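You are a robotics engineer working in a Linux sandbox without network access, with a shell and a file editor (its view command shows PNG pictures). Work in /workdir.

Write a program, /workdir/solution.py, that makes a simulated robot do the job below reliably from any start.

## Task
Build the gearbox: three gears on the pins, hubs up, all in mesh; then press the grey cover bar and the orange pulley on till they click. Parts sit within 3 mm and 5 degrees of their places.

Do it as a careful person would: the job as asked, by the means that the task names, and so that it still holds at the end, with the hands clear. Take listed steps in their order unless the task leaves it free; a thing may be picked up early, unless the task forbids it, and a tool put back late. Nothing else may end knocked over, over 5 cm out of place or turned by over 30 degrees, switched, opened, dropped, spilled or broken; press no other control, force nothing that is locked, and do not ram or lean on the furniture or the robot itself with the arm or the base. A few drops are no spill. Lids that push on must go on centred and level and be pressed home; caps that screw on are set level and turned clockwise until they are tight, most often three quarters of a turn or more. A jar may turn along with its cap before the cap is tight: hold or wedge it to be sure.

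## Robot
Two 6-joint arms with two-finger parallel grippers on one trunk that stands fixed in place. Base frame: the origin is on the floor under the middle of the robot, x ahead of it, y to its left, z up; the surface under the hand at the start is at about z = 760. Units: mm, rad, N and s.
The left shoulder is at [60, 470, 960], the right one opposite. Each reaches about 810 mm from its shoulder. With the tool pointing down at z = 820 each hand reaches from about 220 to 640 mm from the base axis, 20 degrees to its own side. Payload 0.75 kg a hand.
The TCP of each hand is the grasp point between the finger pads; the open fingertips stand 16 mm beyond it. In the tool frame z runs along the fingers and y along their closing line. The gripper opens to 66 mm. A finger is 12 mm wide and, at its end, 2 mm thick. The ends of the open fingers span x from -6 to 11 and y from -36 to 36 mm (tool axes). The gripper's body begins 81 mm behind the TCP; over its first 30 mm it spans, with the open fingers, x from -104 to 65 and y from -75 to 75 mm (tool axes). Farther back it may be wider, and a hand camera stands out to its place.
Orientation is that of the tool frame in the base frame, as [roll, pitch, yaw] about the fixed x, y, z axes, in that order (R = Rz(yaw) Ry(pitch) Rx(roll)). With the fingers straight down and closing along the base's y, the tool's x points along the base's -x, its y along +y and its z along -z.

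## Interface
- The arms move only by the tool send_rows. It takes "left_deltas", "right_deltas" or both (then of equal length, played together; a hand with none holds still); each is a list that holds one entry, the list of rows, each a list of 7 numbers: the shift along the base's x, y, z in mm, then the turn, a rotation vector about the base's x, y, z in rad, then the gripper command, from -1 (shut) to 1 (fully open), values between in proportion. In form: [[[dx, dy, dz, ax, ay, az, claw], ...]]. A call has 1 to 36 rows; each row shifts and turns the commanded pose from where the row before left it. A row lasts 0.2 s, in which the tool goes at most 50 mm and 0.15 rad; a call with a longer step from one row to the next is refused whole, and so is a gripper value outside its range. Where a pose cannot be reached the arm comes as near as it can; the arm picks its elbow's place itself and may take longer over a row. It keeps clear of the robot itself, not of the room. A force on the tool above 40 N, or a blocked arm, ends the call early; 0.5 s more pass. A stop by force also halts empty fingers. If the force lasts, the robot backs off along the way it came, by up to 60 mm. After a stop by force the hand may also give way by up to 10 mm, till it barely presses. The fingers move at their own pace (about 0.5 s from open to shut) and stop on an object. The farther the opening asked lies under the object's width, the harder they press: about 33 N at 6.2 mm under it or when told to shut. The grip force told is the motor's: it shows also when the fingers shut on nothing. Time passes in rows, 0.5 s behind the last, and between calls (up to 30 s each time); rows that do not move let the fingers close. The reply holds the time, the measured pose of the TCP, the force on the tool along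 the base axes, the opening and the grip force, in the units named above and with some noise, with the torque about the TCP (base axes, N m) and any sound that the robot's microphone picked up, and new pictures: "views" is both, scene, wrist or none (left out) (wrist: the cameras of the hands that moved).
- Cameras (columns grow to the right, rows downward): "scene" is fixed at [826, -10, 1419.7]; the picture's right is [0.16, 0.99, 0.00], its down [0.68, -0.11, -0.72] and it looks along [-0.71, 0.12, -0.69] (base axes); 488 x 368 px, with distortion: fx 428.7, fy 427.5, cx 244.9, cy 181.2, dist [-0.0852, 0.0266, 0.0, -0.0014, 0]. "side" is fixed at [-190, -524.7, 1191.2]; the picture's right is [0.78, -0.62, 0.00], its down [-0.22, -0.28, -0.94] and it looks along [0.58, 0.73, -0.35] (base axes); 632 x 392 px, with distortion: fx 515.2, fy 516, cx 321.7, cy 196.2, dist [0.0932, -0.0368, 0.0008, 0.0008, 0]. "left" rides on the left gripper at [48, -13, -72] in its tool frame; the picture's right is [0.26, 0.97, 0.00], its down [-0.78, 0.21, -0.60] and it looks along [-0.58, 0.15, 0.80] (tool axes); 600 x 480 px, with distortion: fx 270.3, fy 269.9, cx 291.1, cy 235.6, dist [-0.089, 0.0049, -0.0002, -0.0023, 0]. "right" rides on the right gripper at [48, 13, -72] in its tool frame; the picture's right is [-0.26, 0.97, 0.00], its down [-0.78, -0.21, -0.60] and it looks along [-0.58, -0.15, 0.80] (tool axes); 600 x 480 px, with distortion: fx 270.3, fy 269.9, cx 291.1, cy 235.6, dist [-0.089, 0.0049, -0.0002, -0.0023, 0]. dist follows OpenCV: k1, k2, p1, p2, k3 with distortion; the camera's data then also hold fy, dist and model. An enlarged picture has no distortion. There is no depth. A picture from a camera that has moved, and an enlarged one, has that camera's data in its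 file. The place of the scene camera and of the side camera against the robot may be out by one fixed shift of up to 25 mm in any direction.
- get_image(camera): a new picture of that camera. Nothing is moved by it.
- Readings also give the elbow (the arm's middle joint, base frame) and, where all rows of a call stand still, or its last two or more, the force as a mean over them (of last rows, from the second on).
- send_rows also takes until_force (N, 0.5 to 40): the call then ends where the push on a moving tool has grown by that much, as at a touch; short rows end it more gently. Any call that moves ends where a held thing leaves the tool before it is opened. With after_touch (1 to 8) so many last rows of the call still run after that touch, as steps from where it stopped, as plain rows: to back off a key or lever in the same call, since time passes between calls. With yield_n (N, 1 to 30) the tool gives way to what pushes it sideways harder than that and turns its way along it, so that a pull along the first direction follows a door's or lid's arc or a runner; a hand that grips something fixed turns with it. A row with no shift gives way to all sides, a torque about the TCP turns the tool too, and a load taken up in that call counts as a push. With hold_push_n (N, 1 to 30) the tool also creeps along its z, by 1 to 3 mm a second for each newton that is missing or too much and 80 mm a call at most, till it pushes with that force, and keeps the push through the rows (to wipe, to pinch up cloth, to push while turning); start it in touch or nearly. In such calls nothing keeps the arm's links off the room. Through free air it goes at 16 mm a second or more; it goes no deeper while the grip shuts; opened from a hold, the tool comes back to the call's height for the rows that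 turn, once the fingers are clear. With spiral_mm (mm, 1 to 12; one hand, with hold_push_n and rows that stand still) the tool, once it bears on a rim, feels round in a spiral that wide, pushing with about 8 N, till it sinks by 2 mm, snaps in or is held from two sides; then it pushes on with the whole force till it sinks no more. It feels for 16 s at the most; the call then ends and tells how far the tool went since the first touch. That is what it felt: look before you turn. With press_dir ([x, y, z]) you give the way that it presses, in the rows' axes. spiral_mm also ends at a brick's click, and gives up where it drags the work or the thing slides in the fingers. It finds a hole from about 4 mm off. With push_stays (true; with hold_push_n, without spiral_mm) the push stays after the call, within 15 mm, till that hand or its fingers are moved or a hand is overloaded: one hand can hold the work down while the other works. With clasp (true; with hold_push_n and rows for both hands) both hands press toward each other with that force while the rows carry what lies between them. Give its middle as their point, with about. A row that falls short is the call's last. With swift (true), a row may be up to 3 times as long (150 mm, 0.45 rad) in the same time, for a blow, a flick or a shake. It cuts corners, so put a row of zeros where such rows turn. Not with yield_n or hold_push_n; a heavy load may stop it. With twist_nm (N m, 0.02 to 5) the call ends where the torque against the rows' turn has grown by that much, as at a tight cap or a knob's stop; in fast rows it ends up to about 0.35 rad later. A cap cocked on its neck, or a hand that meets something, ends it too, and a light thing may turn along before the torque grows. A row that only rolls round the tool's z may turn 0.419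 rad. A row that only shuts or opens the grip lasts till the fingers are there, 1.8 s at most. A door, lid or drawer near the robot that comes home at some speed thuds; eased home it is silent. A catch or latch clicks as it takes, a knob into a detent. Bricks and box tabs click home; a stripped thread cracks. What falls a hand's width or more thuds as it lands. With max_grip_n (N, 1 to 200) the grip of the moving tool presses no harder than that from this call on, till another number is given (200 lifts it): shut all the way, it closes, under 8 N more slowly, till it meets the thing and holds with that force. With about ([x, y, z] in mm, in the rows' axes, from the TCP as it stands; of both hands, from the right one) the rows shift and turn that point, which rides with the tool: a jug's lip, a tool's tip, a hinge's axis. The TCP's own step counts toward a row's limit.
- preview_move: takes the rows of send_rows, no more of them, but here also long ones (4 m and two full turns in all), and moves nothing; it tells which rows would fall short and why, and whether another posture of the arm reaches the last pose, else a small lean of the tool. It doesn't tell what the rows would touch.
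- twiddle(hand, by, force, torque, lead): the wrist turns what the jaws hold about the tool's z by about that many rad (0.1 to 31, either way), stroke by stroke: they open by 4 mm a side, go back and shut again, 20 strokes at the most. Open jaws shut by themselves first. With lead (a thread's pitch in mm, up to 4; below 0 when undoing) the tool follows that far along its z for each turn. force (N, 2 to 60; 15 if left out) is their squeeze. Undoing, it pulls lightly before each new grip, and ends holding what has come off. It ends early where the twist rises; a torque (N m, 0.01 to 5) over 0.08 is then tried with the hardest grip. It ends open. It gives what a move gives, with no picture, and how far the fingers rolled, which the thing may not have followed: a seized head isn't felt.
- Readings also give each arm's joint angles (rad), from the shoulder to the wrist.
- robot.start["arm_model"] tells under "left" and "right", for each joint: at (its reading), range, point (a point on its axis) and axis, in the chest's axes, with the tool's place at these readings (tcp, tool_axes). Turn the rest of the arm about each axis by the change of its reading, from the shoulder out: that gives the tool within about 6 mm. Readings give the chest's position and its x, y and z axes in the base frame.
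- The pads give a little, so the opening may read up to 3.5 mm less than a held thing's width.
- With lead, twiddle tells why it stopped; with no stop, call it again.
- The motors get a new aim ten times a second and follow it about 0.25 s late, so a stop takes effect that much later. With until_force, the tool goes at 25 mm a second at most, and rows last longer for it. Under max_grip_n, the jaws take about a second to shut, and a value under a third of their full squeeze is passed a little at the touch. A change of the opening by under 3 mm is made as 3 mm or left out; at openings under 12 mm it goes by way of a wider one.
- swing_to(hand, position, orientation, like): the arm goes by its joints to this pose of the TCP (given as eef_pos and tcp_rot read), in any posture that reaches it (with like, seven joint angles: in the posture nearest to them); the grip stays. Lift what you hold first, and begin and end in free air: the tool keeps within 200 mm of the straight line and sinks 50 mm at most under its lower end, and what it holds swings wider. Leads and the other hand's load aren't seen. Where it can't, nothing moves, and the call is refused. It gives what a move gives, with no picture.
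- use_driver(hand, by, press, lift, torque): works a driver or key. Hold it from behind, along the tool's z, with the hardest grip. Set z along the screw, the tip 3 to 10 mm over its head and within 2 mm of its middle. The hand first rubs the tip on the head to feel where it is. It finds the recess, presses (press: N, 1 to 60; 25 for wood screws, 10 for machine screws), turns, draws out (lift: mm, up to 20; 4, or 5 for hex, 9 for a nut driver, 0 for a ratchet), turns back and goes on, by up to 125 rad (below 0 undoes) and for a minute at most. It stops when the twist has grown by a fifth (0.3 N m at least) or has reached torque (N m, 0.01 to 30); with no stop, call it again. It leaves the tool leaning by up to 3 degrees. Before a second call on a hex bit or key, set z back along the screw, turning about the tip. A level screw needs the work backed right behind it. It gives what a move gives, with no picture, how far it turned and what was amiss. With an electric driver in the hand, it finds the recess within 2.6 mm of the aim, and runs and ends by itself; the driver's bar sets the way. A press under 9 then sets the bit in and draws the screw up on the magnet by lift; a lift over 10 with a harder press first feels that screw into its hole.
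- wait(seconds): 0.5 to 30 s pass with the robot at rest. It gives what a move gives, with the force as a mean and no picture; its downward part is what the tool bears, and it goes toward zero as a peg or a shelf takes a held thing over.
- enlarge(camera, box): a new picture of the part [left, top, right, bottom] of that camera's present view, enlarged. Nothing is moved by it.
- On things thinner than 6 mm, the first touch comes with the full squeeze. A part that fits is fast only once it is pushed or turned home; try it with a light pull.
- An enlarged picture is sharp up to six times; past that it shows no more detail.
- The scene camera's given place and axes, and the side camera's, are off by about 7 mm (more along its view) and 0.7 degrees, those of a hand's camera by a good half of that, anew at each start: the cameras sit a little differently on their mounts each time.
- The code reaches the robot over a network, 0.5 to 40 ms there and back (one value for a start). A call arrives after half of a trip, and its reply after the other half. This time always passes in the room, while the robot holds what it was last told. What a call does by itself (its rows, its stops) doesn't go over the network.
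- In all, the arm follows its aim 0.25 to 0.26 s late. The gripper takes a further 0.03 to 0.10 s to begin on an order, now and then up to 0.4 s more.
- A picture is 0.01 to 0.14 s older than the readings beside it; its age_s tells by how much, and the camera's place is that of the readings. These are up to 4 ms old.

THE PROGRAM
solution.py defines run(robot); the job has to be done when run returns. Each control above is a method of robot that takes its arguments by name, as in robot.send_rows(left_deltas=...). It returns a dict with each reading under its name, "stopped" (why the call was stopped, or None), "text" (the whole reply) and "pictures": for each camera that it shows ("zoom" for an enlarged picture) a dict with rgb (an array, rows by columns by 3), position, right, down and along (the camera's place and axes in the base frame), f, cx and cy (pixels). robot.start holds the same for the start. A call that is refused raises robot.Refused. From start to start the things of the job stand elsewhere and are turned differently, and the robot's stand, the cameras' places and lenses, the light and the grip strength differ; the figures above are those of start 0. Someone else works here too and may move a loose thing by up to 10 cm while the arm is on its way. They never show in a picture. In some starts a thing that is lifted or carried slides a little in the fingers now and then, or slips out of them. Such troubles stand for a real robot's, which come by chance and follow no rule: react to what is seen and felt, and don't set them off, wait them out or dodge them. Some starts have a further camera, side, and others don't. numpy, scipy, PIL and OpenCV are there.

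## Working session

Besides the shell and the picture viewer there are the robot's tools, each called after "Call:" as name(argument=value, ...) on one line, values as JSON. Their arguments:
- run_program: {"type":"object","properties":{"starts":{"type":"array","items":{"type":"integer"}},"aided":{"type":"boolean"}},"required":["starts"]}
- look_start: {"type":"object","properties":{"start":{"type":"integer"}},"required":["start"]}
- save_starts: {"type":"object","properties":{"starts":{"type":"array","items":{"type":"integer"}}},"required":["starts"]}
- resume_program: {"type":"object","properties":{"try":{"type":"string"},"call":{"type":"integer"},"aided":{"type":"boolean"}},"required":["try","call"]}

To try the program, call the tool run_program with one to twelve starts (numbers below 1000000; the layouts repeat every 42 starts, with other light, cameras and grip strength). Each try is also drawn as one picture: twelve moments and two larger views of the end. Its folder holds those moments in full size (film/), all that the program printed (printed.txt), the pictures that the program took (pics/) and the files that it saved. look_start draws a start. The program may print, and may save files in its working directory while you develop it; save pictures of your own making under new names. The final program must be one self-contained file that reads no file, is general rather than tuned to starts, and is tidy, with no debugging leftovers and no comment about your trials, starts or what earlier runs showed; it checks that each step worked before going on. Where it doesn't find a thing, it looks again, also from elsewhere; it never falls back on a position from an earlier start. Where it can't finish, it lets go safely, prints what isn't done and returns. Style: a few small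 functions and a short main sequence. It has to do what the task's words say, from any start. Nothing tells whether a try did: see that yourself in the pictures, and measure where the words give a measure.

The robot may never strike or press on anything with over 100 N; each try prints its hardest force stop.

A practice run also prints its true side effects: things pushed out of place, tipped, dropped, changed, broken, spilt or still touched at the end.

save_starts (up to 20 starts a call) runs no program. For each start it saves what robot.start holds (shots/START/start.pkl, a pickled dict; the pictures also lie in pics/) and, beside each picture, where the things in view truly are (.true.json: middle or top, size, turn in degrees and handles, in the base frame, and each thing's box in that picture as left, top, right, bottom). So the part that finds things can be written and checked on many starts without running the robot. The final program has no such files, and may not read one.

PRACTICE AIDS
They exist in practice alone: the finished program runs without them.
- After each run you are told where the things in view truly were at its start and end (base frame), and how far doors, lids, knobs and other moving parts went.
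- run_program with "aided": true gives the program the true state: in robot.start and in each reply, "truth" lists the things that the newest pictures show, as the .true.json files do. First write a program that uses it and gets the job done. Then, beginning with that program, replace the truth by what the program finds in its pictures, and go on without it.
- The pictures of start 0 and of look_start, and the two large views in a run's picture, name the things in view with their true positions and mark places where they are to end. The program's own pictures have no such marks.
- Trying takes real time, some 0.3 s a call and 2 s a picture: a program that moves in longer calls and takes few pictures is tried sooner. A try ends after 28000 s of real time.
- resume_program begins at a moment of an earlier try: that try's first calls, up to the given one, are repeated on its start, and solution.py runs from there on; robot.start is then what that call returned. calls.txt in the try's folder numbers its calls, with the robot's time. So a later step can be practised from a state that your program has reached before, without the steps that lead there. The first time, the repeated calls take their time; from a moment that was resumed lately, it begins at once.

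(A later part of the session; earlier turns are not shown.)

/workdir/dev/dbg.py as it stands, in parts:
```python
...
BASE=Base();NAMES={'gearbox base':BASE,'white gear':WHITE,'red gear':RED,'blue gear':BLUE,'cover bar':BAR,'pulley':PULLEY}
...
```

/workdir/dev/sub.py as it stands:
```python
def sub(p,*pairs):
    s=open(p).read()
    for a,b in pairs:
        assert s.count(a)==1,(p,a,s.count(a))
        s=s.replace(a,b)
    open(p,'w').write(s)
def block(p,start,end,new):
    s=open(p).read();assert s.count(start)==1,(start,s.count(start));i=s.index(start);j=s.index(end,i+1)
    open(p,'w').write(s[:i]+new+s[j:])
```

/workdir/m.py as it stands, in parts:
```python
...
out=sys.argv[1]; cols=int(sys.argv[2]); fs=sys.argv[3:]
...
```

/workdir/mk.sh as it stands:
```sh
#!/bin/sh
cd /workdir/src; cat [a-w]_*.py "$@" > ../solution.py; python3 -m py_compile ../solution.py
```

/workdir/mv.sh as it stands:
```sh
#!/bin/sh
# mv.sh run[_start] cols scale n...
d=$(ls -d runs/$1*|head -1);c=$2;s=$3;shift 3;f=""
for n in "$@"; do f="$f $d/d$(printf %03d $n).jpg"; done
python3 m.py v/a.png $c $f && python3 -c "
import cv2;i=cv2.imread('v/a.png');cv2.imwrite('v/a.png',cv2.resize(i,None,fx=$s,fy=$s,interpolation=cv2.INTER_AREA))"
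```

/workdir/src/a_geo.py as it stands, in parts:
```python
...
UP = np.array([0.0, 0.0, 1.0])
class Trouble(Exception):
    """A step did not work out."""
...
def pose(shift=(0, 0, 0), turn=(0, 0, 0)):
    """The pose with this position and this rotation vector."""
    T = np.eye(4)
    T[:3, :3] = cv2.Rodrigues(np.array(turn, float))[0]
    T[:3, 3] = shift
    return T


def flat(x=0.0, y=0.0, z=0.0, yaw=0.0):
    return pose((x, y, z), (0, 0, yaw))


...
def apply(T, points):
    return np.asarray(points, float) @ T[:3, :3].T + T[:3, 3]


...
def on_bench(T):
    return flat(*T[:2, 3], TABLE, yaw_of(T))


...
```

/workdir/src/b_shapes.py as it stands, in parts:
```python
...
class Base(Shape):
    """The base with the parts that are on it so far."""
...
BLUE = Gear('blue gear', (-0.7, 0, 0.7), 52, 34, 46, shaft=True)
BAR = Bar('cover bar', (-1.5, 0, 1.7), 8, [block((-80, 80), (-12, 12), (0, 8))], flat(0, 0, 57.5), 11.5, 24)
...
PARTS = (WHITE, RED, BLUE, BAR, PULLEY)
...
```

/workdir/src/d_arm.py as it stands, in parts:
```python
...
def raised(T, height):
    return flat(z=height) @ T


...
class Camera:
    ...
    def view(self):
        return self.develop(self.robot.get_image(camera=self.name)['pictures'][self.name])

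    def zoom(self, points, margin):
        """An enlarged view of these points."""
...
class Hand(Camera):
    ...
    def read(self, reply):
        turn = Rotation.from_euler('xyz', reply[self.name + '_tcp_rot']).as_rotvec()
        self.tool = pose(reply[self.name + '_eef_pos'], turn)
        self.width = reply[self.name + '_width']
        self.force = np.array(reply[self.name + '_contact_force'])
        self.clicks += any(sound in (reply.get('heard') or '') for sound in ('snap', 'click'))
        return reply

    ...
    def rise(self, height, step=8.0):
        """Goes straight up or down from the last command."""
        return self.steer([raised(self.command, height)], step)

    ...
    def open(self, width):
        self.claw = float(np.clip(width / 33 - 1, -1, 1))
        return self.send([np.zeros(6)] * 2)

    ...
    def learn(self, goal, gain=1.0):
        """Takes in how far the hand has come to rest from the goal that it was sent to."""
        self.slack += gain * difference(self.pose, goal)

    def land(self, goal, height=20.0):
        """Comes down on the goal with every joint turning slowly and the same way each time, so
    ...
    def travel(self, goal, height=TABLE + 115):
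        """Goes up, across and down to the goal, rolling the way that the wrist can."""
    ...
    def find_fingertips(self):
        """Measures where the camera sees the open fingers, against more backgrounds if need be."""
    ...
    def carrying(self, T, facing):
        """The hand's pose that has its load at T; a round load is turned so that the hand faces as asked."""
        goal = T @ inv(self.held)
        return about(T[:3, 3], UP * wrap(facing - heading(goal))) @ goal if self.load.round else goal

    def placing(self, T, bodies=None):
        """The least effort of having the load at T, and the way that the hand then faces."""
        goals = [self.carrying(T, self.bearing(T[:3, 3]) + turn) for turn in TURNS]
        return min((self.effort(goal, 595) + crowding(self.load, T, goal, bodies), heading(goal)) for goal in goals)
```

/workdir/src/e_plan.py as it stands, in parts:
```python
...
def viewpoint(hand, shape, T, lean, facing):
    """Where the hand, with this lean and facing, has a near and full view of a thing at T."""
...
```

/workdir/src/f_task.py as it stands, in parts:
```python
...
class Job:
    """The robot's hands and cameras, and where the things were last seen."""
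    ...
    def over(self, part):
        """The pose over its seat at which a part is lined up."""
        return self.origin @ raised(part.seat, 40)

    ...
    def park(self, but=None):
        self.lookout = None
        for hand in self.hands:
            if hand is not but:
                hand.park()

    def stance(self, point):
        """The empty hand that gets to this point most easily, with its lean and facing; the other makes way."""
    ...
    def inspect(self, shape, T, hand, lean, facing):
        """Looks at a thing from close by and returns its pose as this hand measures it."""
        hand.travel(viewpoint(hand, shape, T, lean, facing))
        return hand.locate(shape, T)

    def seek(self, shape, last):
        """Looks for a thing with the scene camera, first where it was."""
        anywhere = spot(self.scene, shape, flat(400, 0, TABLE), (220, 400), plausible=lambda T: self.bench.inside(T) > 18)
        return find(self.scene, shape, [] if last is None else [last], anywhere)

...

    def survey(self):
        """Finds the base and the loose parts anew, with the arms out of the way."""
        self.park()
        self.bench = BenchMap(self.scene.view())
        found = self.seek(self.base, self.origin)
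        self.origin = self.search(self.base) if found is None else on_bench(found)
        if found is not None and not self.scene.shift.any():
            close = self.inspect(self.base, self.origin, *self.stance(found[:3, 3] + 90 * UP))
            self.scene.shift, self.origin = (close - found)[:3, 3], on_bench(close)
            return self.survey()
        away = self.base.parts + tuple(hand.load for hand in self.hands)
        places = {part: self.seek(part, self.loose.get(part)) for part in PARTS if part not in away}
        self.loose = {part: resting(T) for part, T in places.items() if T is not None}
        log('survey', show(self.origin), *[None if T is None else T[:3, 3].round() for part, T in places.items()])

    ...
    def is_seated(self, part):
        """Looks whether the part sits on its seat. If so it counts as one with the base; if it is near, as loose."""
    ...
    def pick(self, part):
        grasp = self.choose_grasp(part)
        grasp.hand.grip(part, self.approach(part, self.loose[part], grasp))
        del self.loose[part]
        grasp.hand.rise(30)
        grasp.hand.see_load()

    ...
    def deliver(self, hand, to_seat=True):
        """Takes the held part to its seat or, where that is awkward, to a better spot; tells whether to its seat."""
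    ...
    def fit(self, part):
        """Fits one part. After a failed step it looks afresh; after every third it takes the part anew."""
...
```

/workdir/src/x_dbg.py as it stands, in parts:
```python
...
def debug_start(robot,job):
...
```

View /workdir/v/a.png

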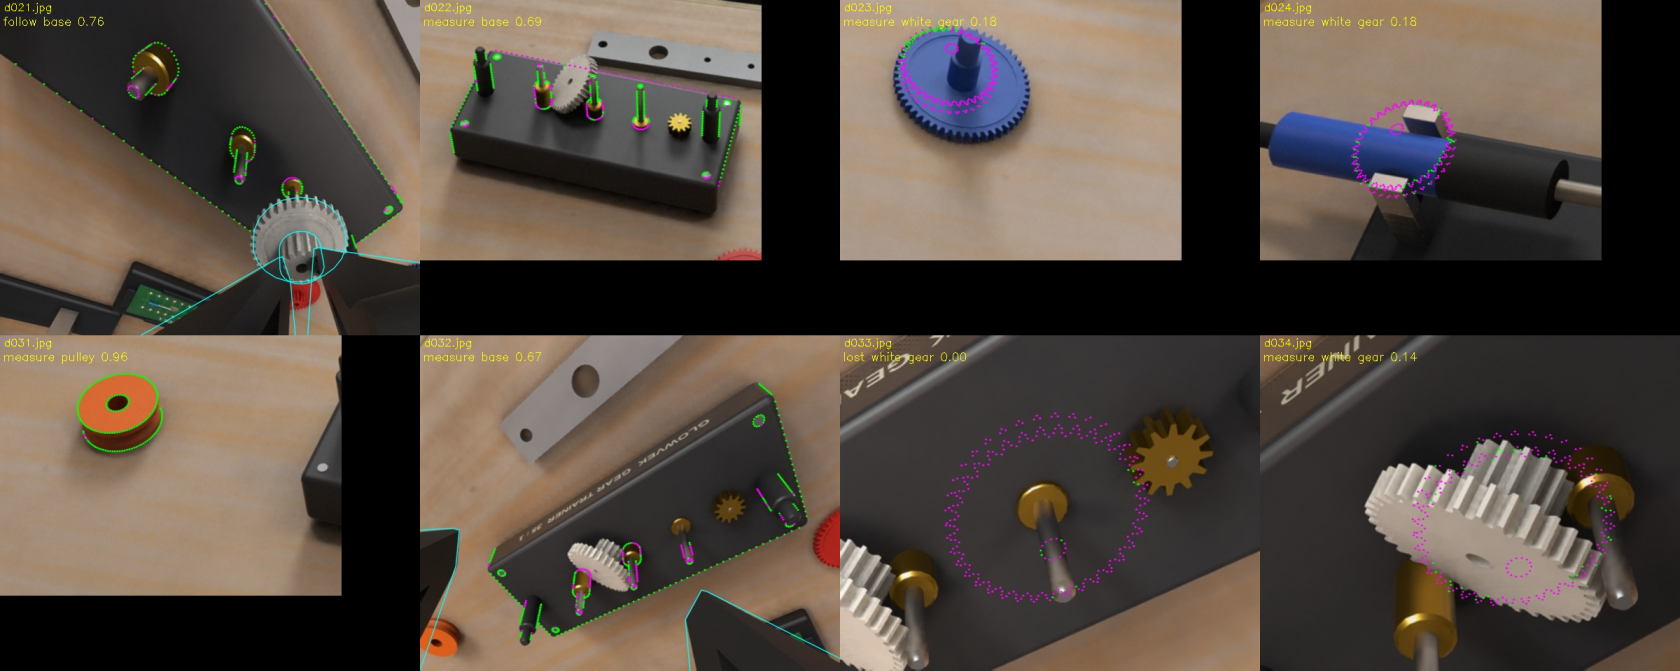

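```bash
cd /workdir; cat dev/slide.py; cat dev/dbg.py; ls dev; ./mv.sh 041_start21 4 0.7 12 13 14 28 29 30 31 33; cp v/a.png v/b.png;  ./mv.sh 041_start16 4 0.7 13 14 15 16 17 18 19 20
```

```text
import sys,glob,pickle,os
sys.path.insert(0,'/workdir');from solution import *
for r in sorted(glob.glob('/workdir/runs/02[489]_*')):
    out=[]
    for f in sorted(glob.glob(r+'/k*.pkl')):
        k=pickle.load(open(f,'rb'))
        if k['kind']=='follow' and k['name']!='base' and k['T0'][2,3]>775 and len(k['blockers'])==1:
            H=k['blockers'][0][0];d=inv(H)@k['T']@inv(k['T0'])@H
            s=(inv(H)@k['T']-inv(H)@k['T0'])[:3,3];t=np.degrees(np.arccos(np.clip(k['T'][:3,2]@k['T0'][:3,2],-1,1)))
            if norm((inv(H)@k['T0'])[:3,3])<25 and(norm(s)>2.2 or t>5):out.append(f"#{f[-7:-4]} {k['name'][:5]} {s.round(1)} {t:.0f}")
    print(r[-11:],' | '.join(out))
import json,pickle,glob,time,sys
exec(open('/workdir/src/a_geo.py').read());exec(open('/workdir/src/b_shapes.py').read());exec(open('/workdir/src/c_vision.py').read())
np.set_printoptions(suppress=True,linewidth=200,precision=2)
BASE=Base();NAMES={'gearbox base':BASE,'white gear':WHITE,'red gear':RED,'blue gear':BLUE,'cover bar':BAR,'pulley':PULLEY}
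def loadpic(f):
    c=json.load(open(f.replace('.png','.json')));c['rgb']=cv2.imread(f)[:,:,::-1];return c
def truth(s):
    T={}
    for f in glob.glob(f'/workdir/shots/{s}/pics/*.true.json'):
        for t in json.load(open(f))['things']:
            if t['name'] in NAMES:T[NAMES[t['name']]]=flat(*t['centre'][:2],760,np.radians(t['yaw']))
    return T
def draw(view,items,sc=1.5,text=''):
    im=cv2.resize(view.image[:,:,::-1].clip(0,255).astype(np.uint8),None,fx=sc,fy=sc,interpolation=cv2.INTER_CUBIC)
    def P(p):return tuple(int(x) for x in ((np.clip(p,-3000,3000)+.5)*sc-.5)*16)
    for T,sol in view.blockers:
        for s in sol:cv2.polylines(im,[cv2.convexHull(np.array([P(p) for p in view.pixels(apply(T,s.corners))]))],True,(255,255,0),1,cv2.LINE_AA,4)
    for sh,T in items:
        eye=apply(inv(T),view.eye);E=sh.edges(eye);E=E[view.shows(apply(T,E[:,:3]))]
        if len(E)==0:continue
        pl,w=match(view,T,E,.3);W=apply(T,E[:,:3]);ok=(np.abs((pl*(W-view.eye)).sum(1))<.12+.7*view.grain(T[:3,3]))&(w>.3)
        for p,o in zip(view.pixels(W),ok):cv2.circle(im,P(p),14,(0,255,0) if o else (255,0,255),-1,cv2.LINE_AA,4)
    cv2.putText(im,text,(4,16),0,.55,(0,255,255),1)
    return im
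def sheet(ims,cols,f='/workdir/v/a.png'):
    H=max(i.shape[0] for i in ims);W=max(i.shape[1] for i in ims);L=[np.pad(i,((0,H-i.shape[0]),(0,W-i.shape[1]),(0,0))) for i in ims]
    while len(L)%cols:L.append(L[0]*0)
    cv2.imwrite(f,np.vstack([np.hstack(L[i:i+cols]) for i in range(0,len(L),cols)]))
def loadk(f):
    k=pickle.load(open(f,'rb'));v=View.__new__(View);rgb=cv2.imdecode(k['jpg'],1)
    v.f,v.c,v.pose=k['f'],k['c'],k['pose'];v.image=cv2.GaussianBlur(rgb.astype(np.float32),(0,0),.7);v.size=np.array(rgb.shape[1::-1])
    v.blockers=[(B,[Solid(c) for c in S]) for B,S in k['blockers']]
    sh=Base(PARTS[:k['parts']]) if k['name']=='base' else {p.name:p for p in PARTS}[k['name']]
    return v,sh,k
def K(run,n):return loadk(glob.glob(f'/workdir/runs/{run:03d}_*/k{n:03d}.pkl')[0])
def K(run,n):
    g=f'{run:03d}_*' if isinstance(run,int) else run
    return loadk(glob.glob(f'/workdir/runs/{g}/k{n:03d}.pkl')[0])
def sigma(v,sh,T,pt):
    E=sh.edges(apply(inv(T),v.eye));E=E[v.shows(apply(T,E[:,:3]))];pl,w=match(v,T,E,.3);P=apply(T,E[:,:3]);c=apply(T,pt)
    w=w/(1+((pl*(P-v.eye)).sum(1)/.15)**2)
    J=np.c_[np.cross(P-c,pl),pl];C=inv(J.T@(J*w[:,None])+1e-9*np.eye(6))*.5**2;s=np.sqrt(np.diag(C));return len(E),np.degrees(s[:3]),s[3:]
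an1.py
an2.py
an3.py
an4.py
an5.py
ba0.py
c1.py
cal_base.py
cal_fing.py
cal_gear.py
cal_rest.py
clut.py
col.py
ctx.sh
dbg.py
exp_common.py
exp_head.py
kin.py
landings.py
plan.py
plan2.py
reach.py
reg.py
reg2.py
reg3.py
reg4.py
slide.py
sol_024.py
sub.py
t1.py
t2.py
t3.py
t4.py
t5.py
t6.py
t7.py
t8.py
t9.py
unwrap.py
vis0.py
```

View /workdir/v/a.png

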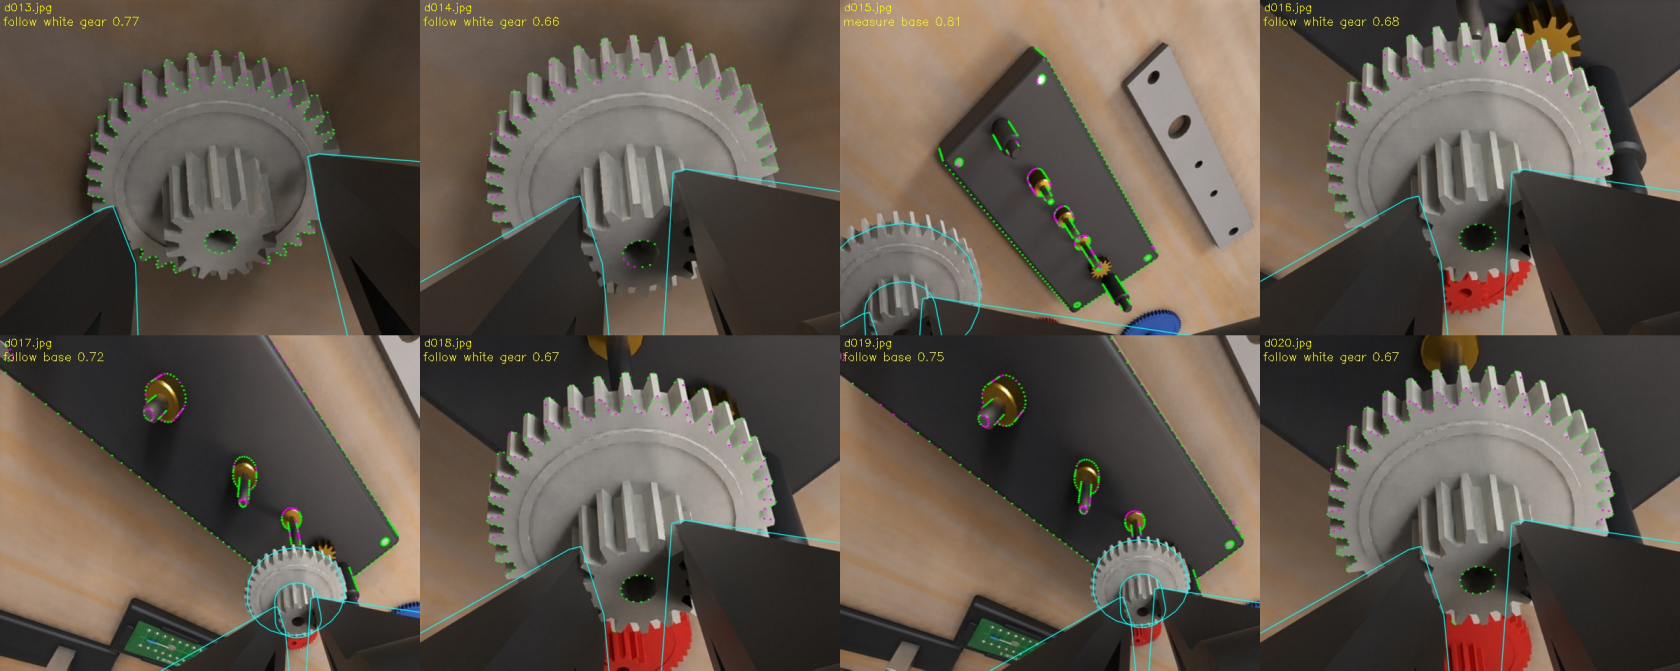

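View /workdir/v/b.png

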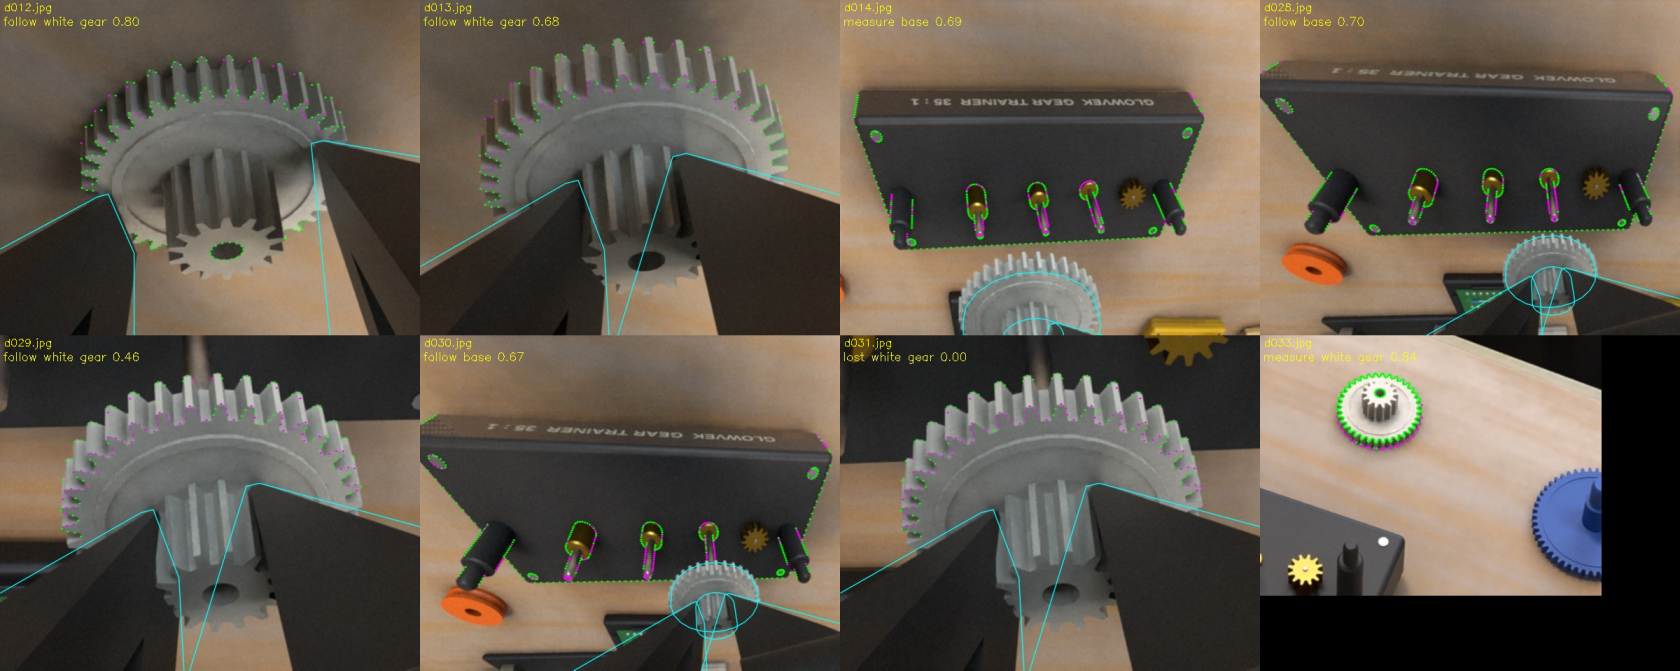

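```bash
cd /workdir; cat > dev/gaps.py <<'E'
exec(open('/workdir/dev/dbg.py').read())
def outline(sh,T):
    if sh.round: a=np.linspace(0,6.28,40);P=np.c_[np.cos(a),np.sin(a),0*a]*(sh.radius+(1 if sh.teeth else 0))
    else:
        X,Y=(83,35) if sh.name=='base' else (80,12)
        P=np.vstack([np.linspace((-X,s*Y,0),(X,s*Y,0),50) for s in(1,-1)]+[np.linspace((s*X,-Y,0),(s*X,Y,0),15) for s in(1,-1)])
    return apply(on_bench(T),P)[:,:2]
SH={p.name:p for p in PARTS+(BASE,)}
for r in sorted(glob.glob('/workdir/runs/02[489]_*')+glob.glob('/workdir/runs/041_*')):
    cur={};seen=set();out=[]
    for f in sorted(glob.glob(r+'/k*.pkl')):
        k=pickle.load(open(f,'rb'))
        if k['pose'][2,3]<1300 or k['q']<.6:continue
        if k['name']=='base':cur={'base':k['T']}
        elif k['T'][2,3]<785 and 'base' in cur:
            cur[k['name']]=k['T']
            for n,T in cur.items():
                if n!=k['name']:
                    g=norm(outline(SH[n],T)[:,None]-outline(SH[k['name']],k['T']),axis=2).min()
                    if g<24 and (n,k['name']) not in seen:seen.add((n,k['name']));out.append(f"{n[:5]}-{k['name'][:5]} {g:.0f}")
    if out:print(r[-11:],' | '.join(out))
E
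python3 dev/gaps.py; ./mv.sh 041_start13 3 0.9 83 84 85; ls runs/041_start13/film runs/041_start13/pics | head -30
```

```text
/028_start8 base-cover 19
029_start12 base-cover 8
029_start17 base-cover 19
029_start20 base-pulle 17
029_start30 base-white 24 | base-red g 17 | base-cover 13
041_start11 base-red g 20 | base-pulle 15
041_start13 base-white 10 | base-cover 10
041_start15 base-cover 17
041_start16 base-red g 24
041_start18 base-red g 15
041_start21 base-white 20
041_start24 base-cover 21
runs/041_start13/film:
00_0s.png
01_14s.png
02_33s.png
03_41s.png
04_63s.png
05_94s.png
06_123s.png
07_158s.png
08_201s.png
09_254s.png
10_308s.png
11_316s.png

runs/041_start13/pics:
000_left.json
000_left.png
000_right.json
000_right.png
000_scene.json
000_scene.png
000_side.json
000_side.png
003_left.json
003_left.png
006_left.json
006_left.png
009_right.json
009_right.png
012_scene.json
```

View /workdir/runs/041_start13/film.png

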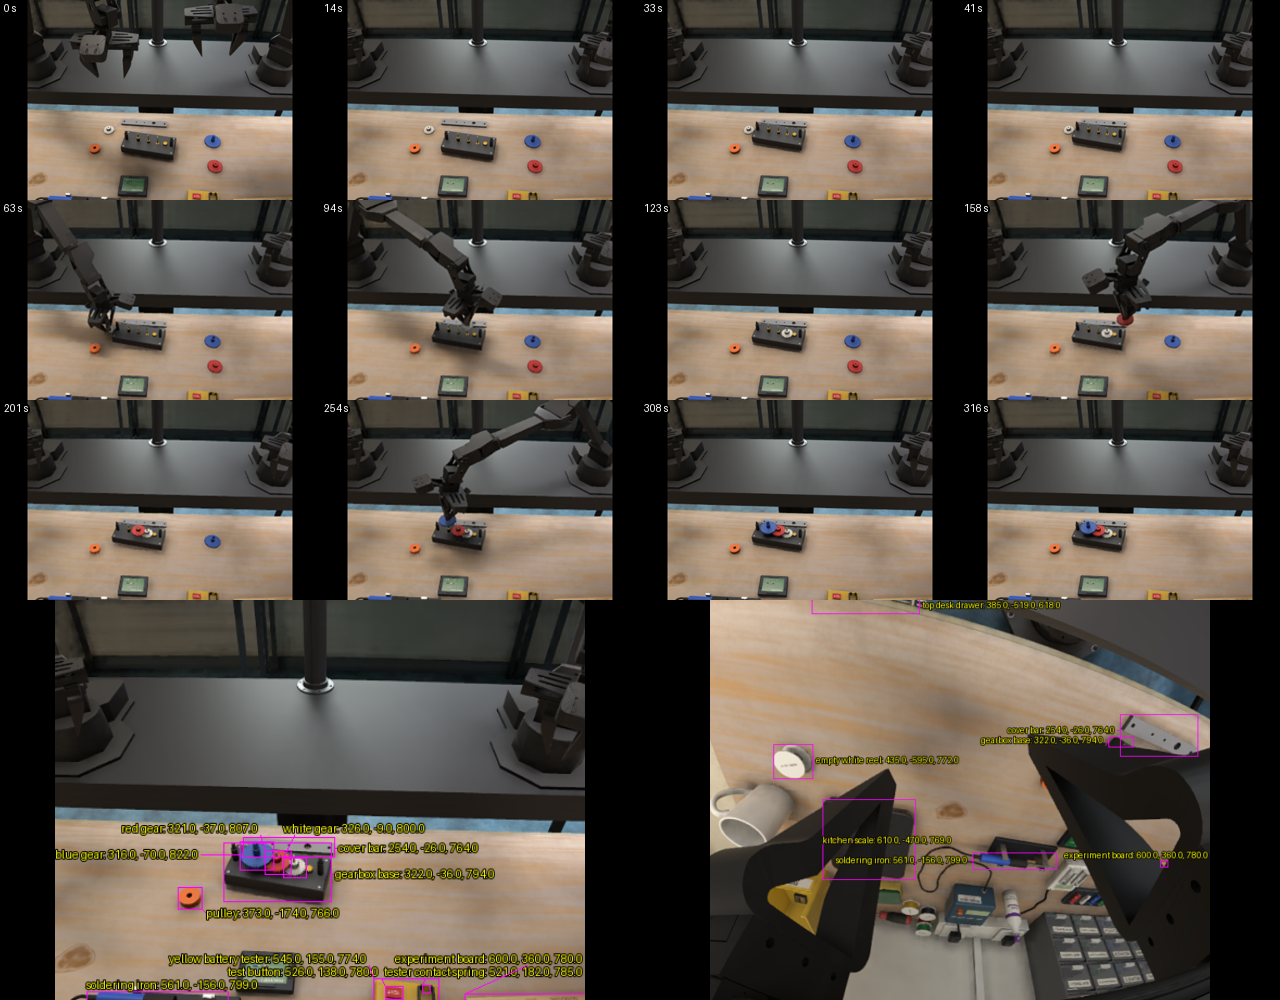

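```bash
cd /workdir; cp -r src src_bak41; ls runs/041_start16/pics | tail -5; python3 - <<'E'
import json,glob
for f in glob.glob('/workdir/shots/3/pics/*scene.true.json'):
    d=json.load(open(f));print(d.keys());print([t for t in d['things'] if 'white gear' in t['name']])
E
cat dev/exp_head.py; nproc
```

```text
596_zoom.png
597_zoom.json
597_zoom.png
598_zoom.json
598_zoom.png
dict_keys(['time_s', 'things'])
[{'name': 'white gear', 'centre': [509.0, -100.0, 768.0], 'size': [35.0, 35.0, 16.0], 'yaw': 180.0, 'tilt': 0, 'foot_top_z': [760.0, 776.0], 'box': [353, 233, 374, 249]}]
import numpy as np
np.set_printoptions(suppress=True,precision=1,linewidth=200)
def rep(o,h,tag):
    t={x['name']:x for x in o.get('truth',[])}
    s=' '.join(f"{n[:6]}{t[n]['centre']} t{t[n]['tilt']}" for n in('pulley','gearbox base','cover bar') if n in t)
    print(tag,np.array(o[h+'_eef_pos']),np.degrees(o[h+'_tcp_rot']),'F',o[h+'_contact_force'],'M',o[h+'_torque'],o.get('heard',''),o['stopped'],s)
def rows(robot,h,r,**k):
    return robot.send_rows(**{h+'_deltas':[r]},views='wrist',**k)
2
```

```bash
cd /workdir; python3 - <<'E'
exec(open('dev/sub.py').read())
sub('src/f_task.py',('''        if found is not None and not self.scene.shift.any():
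            close = self.inspect(self.base, self.origin, *self.stance(found[:3, 3] + 90 * UP))
            self.scene.shift, self.origin = (close - found)[:3, 3], on_bench(close)
            return self.survey()
''','''        if found is not None and not self.scene.shift.any():
            self.align_scene(found)
            return self.survey()
'''),('''    def survey(self):
''','''    def align_scene(self, seen):
        """Corrects the scene camera's place by a close look at the base, which has to stand still meanwhile."""
        close = self.inspect(self.base, self.origin, *self.stance(seen[:3, 3] + 90 * UP))
        self.park()
        again = self.seek(self.base, seen)
        if again is None or norm((again - seen)[:3, 3]) > 8:
            raise Trouble('the base does not stand still')
        self.scene.shift, self.origin = (close - seen)[:3, 3], on_bench(close)

    def survey(self):
'''))
E
cat > src/x_col.py <<'E'
def run(robot):
    job=Job(robot);debug_start(robot,job);rng=np.random.default_rng(int(abs(robot.start['left_eef_pos'][0])*1000+abs(robot.start['right_eef_pos'][1])*10))
    for h in job.hands:h.find_fingertips()
    first=int(rng.choice([0,1,1,2,2,3,3,4]));n=[0]
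    for p in PARTS[:first]:job.fit(p)
    def truth(part):
        for c in('scene','left','right'):
            o=job.scene.robot.enlarge(camera=c,box=[0,0,400,300]) if 0 else job.scene.robot.get_image(camera=c)
            L=[t for t in o['truth'] if t['name']==part.name]
            if L:return L[0]
    def store(v,part,t,kind):
        pickle.dump(dict(jpg=cv2.imencode('.jpg',v.raw,[1,97])[1],f=v.f,c=v.c,pose=v.pose,blockers=[(B,[s.corners for s in S]) for B,S in v.blockers],name=part.name,parts=first,truth=t,origin=job.origin,kind=kind,shift=job.scene.shift,call=call),open(f'z{n[0]:02d}_{kind}.pkl','wb'))
    for part in PARTS[first:]:
        for trial in range(4):
            try:
                while True:
                    job.survey()
                    if part not in job.loose and not job.is_seated(part) and part not in job.loose:raise Trouble('gone')
                    job.base=Base(PARTS[:first])
                    if part not in job.loose:raise Trouble('seated')
                    job.pick(part);h=job.holder;e,facing=h.placing(job.over(part))
                    if e<12:break
                    job.deliver(h,to_seat=False)
                with suppress(Trouble):job.origin=job.inspect(job.base,on_bench(job.origin),h,h.lean,facing)
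                clear=8+(BLUE.seat[2,3]+BLUE.height-part.seat[2,3] if part is BAR else part.entry)
                up=rng.uniform(0,30) if rng.random()<.75 else rng.uniform(30,70)
                g=pose((*rng.normal(0,7+up/8,2),0))@h.carrying(job.origin@raised(part.seat,clear+up+(0 if part is PARTS[first] else 8)),facing)
                h.travel(raised(g,20));h.land(g);h.learn(g);h.land(g);h.load=None;h.open(part.grip+20);h.rise(40);job.park();call=_G['calls']
                t=truth(part);rel=apply(inv(on_bench(job.origin)),t['centre']).round() if t else None
                print('drop',part.name,'on',first,f'c{call} up {up:.0f}',rel,t and t['tilt'])
                if not t:break
                if t['tilt']<4 and t['foot_top_z'][0]<762:continue
                T=flat(*t['centre'][:2],t['centre'][2]-part.height/2,np.radians(t['yaw']));c=np.array(t['centre'])
                box=c+np.array(list(itertools.product((-1,1),repeat=3)))*part.radius*.8
                store(job.scene.view(),part,t,'full');store(job.scene.zoom(box,10),part,t,'zoom')
                h,lean,facing=job.stance(c+60*UP)
                with suppress(Trouble):job.origin=job.inspect(job.base,on_bench(job.origin),h,lean,facing)
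                for i,turn in enumerate((0,.8*h.side)):
                    h.travel(viewpoint(h,part,T,lean,facing+turn));store(h.view(),part,t,f'hand{i}');store(h.zoom(box,10),part,t,f'hzoom{i}')
                n[0]+=1;break
            except job.troubles as e:
                print('skip',part.name,e)
                if job.holder:job.deliver(job.holder,to_seat=False)
                else:break
    job.park()
E
./mk.sh x_dbg.py x_col.py
```

```text
(no output)
```

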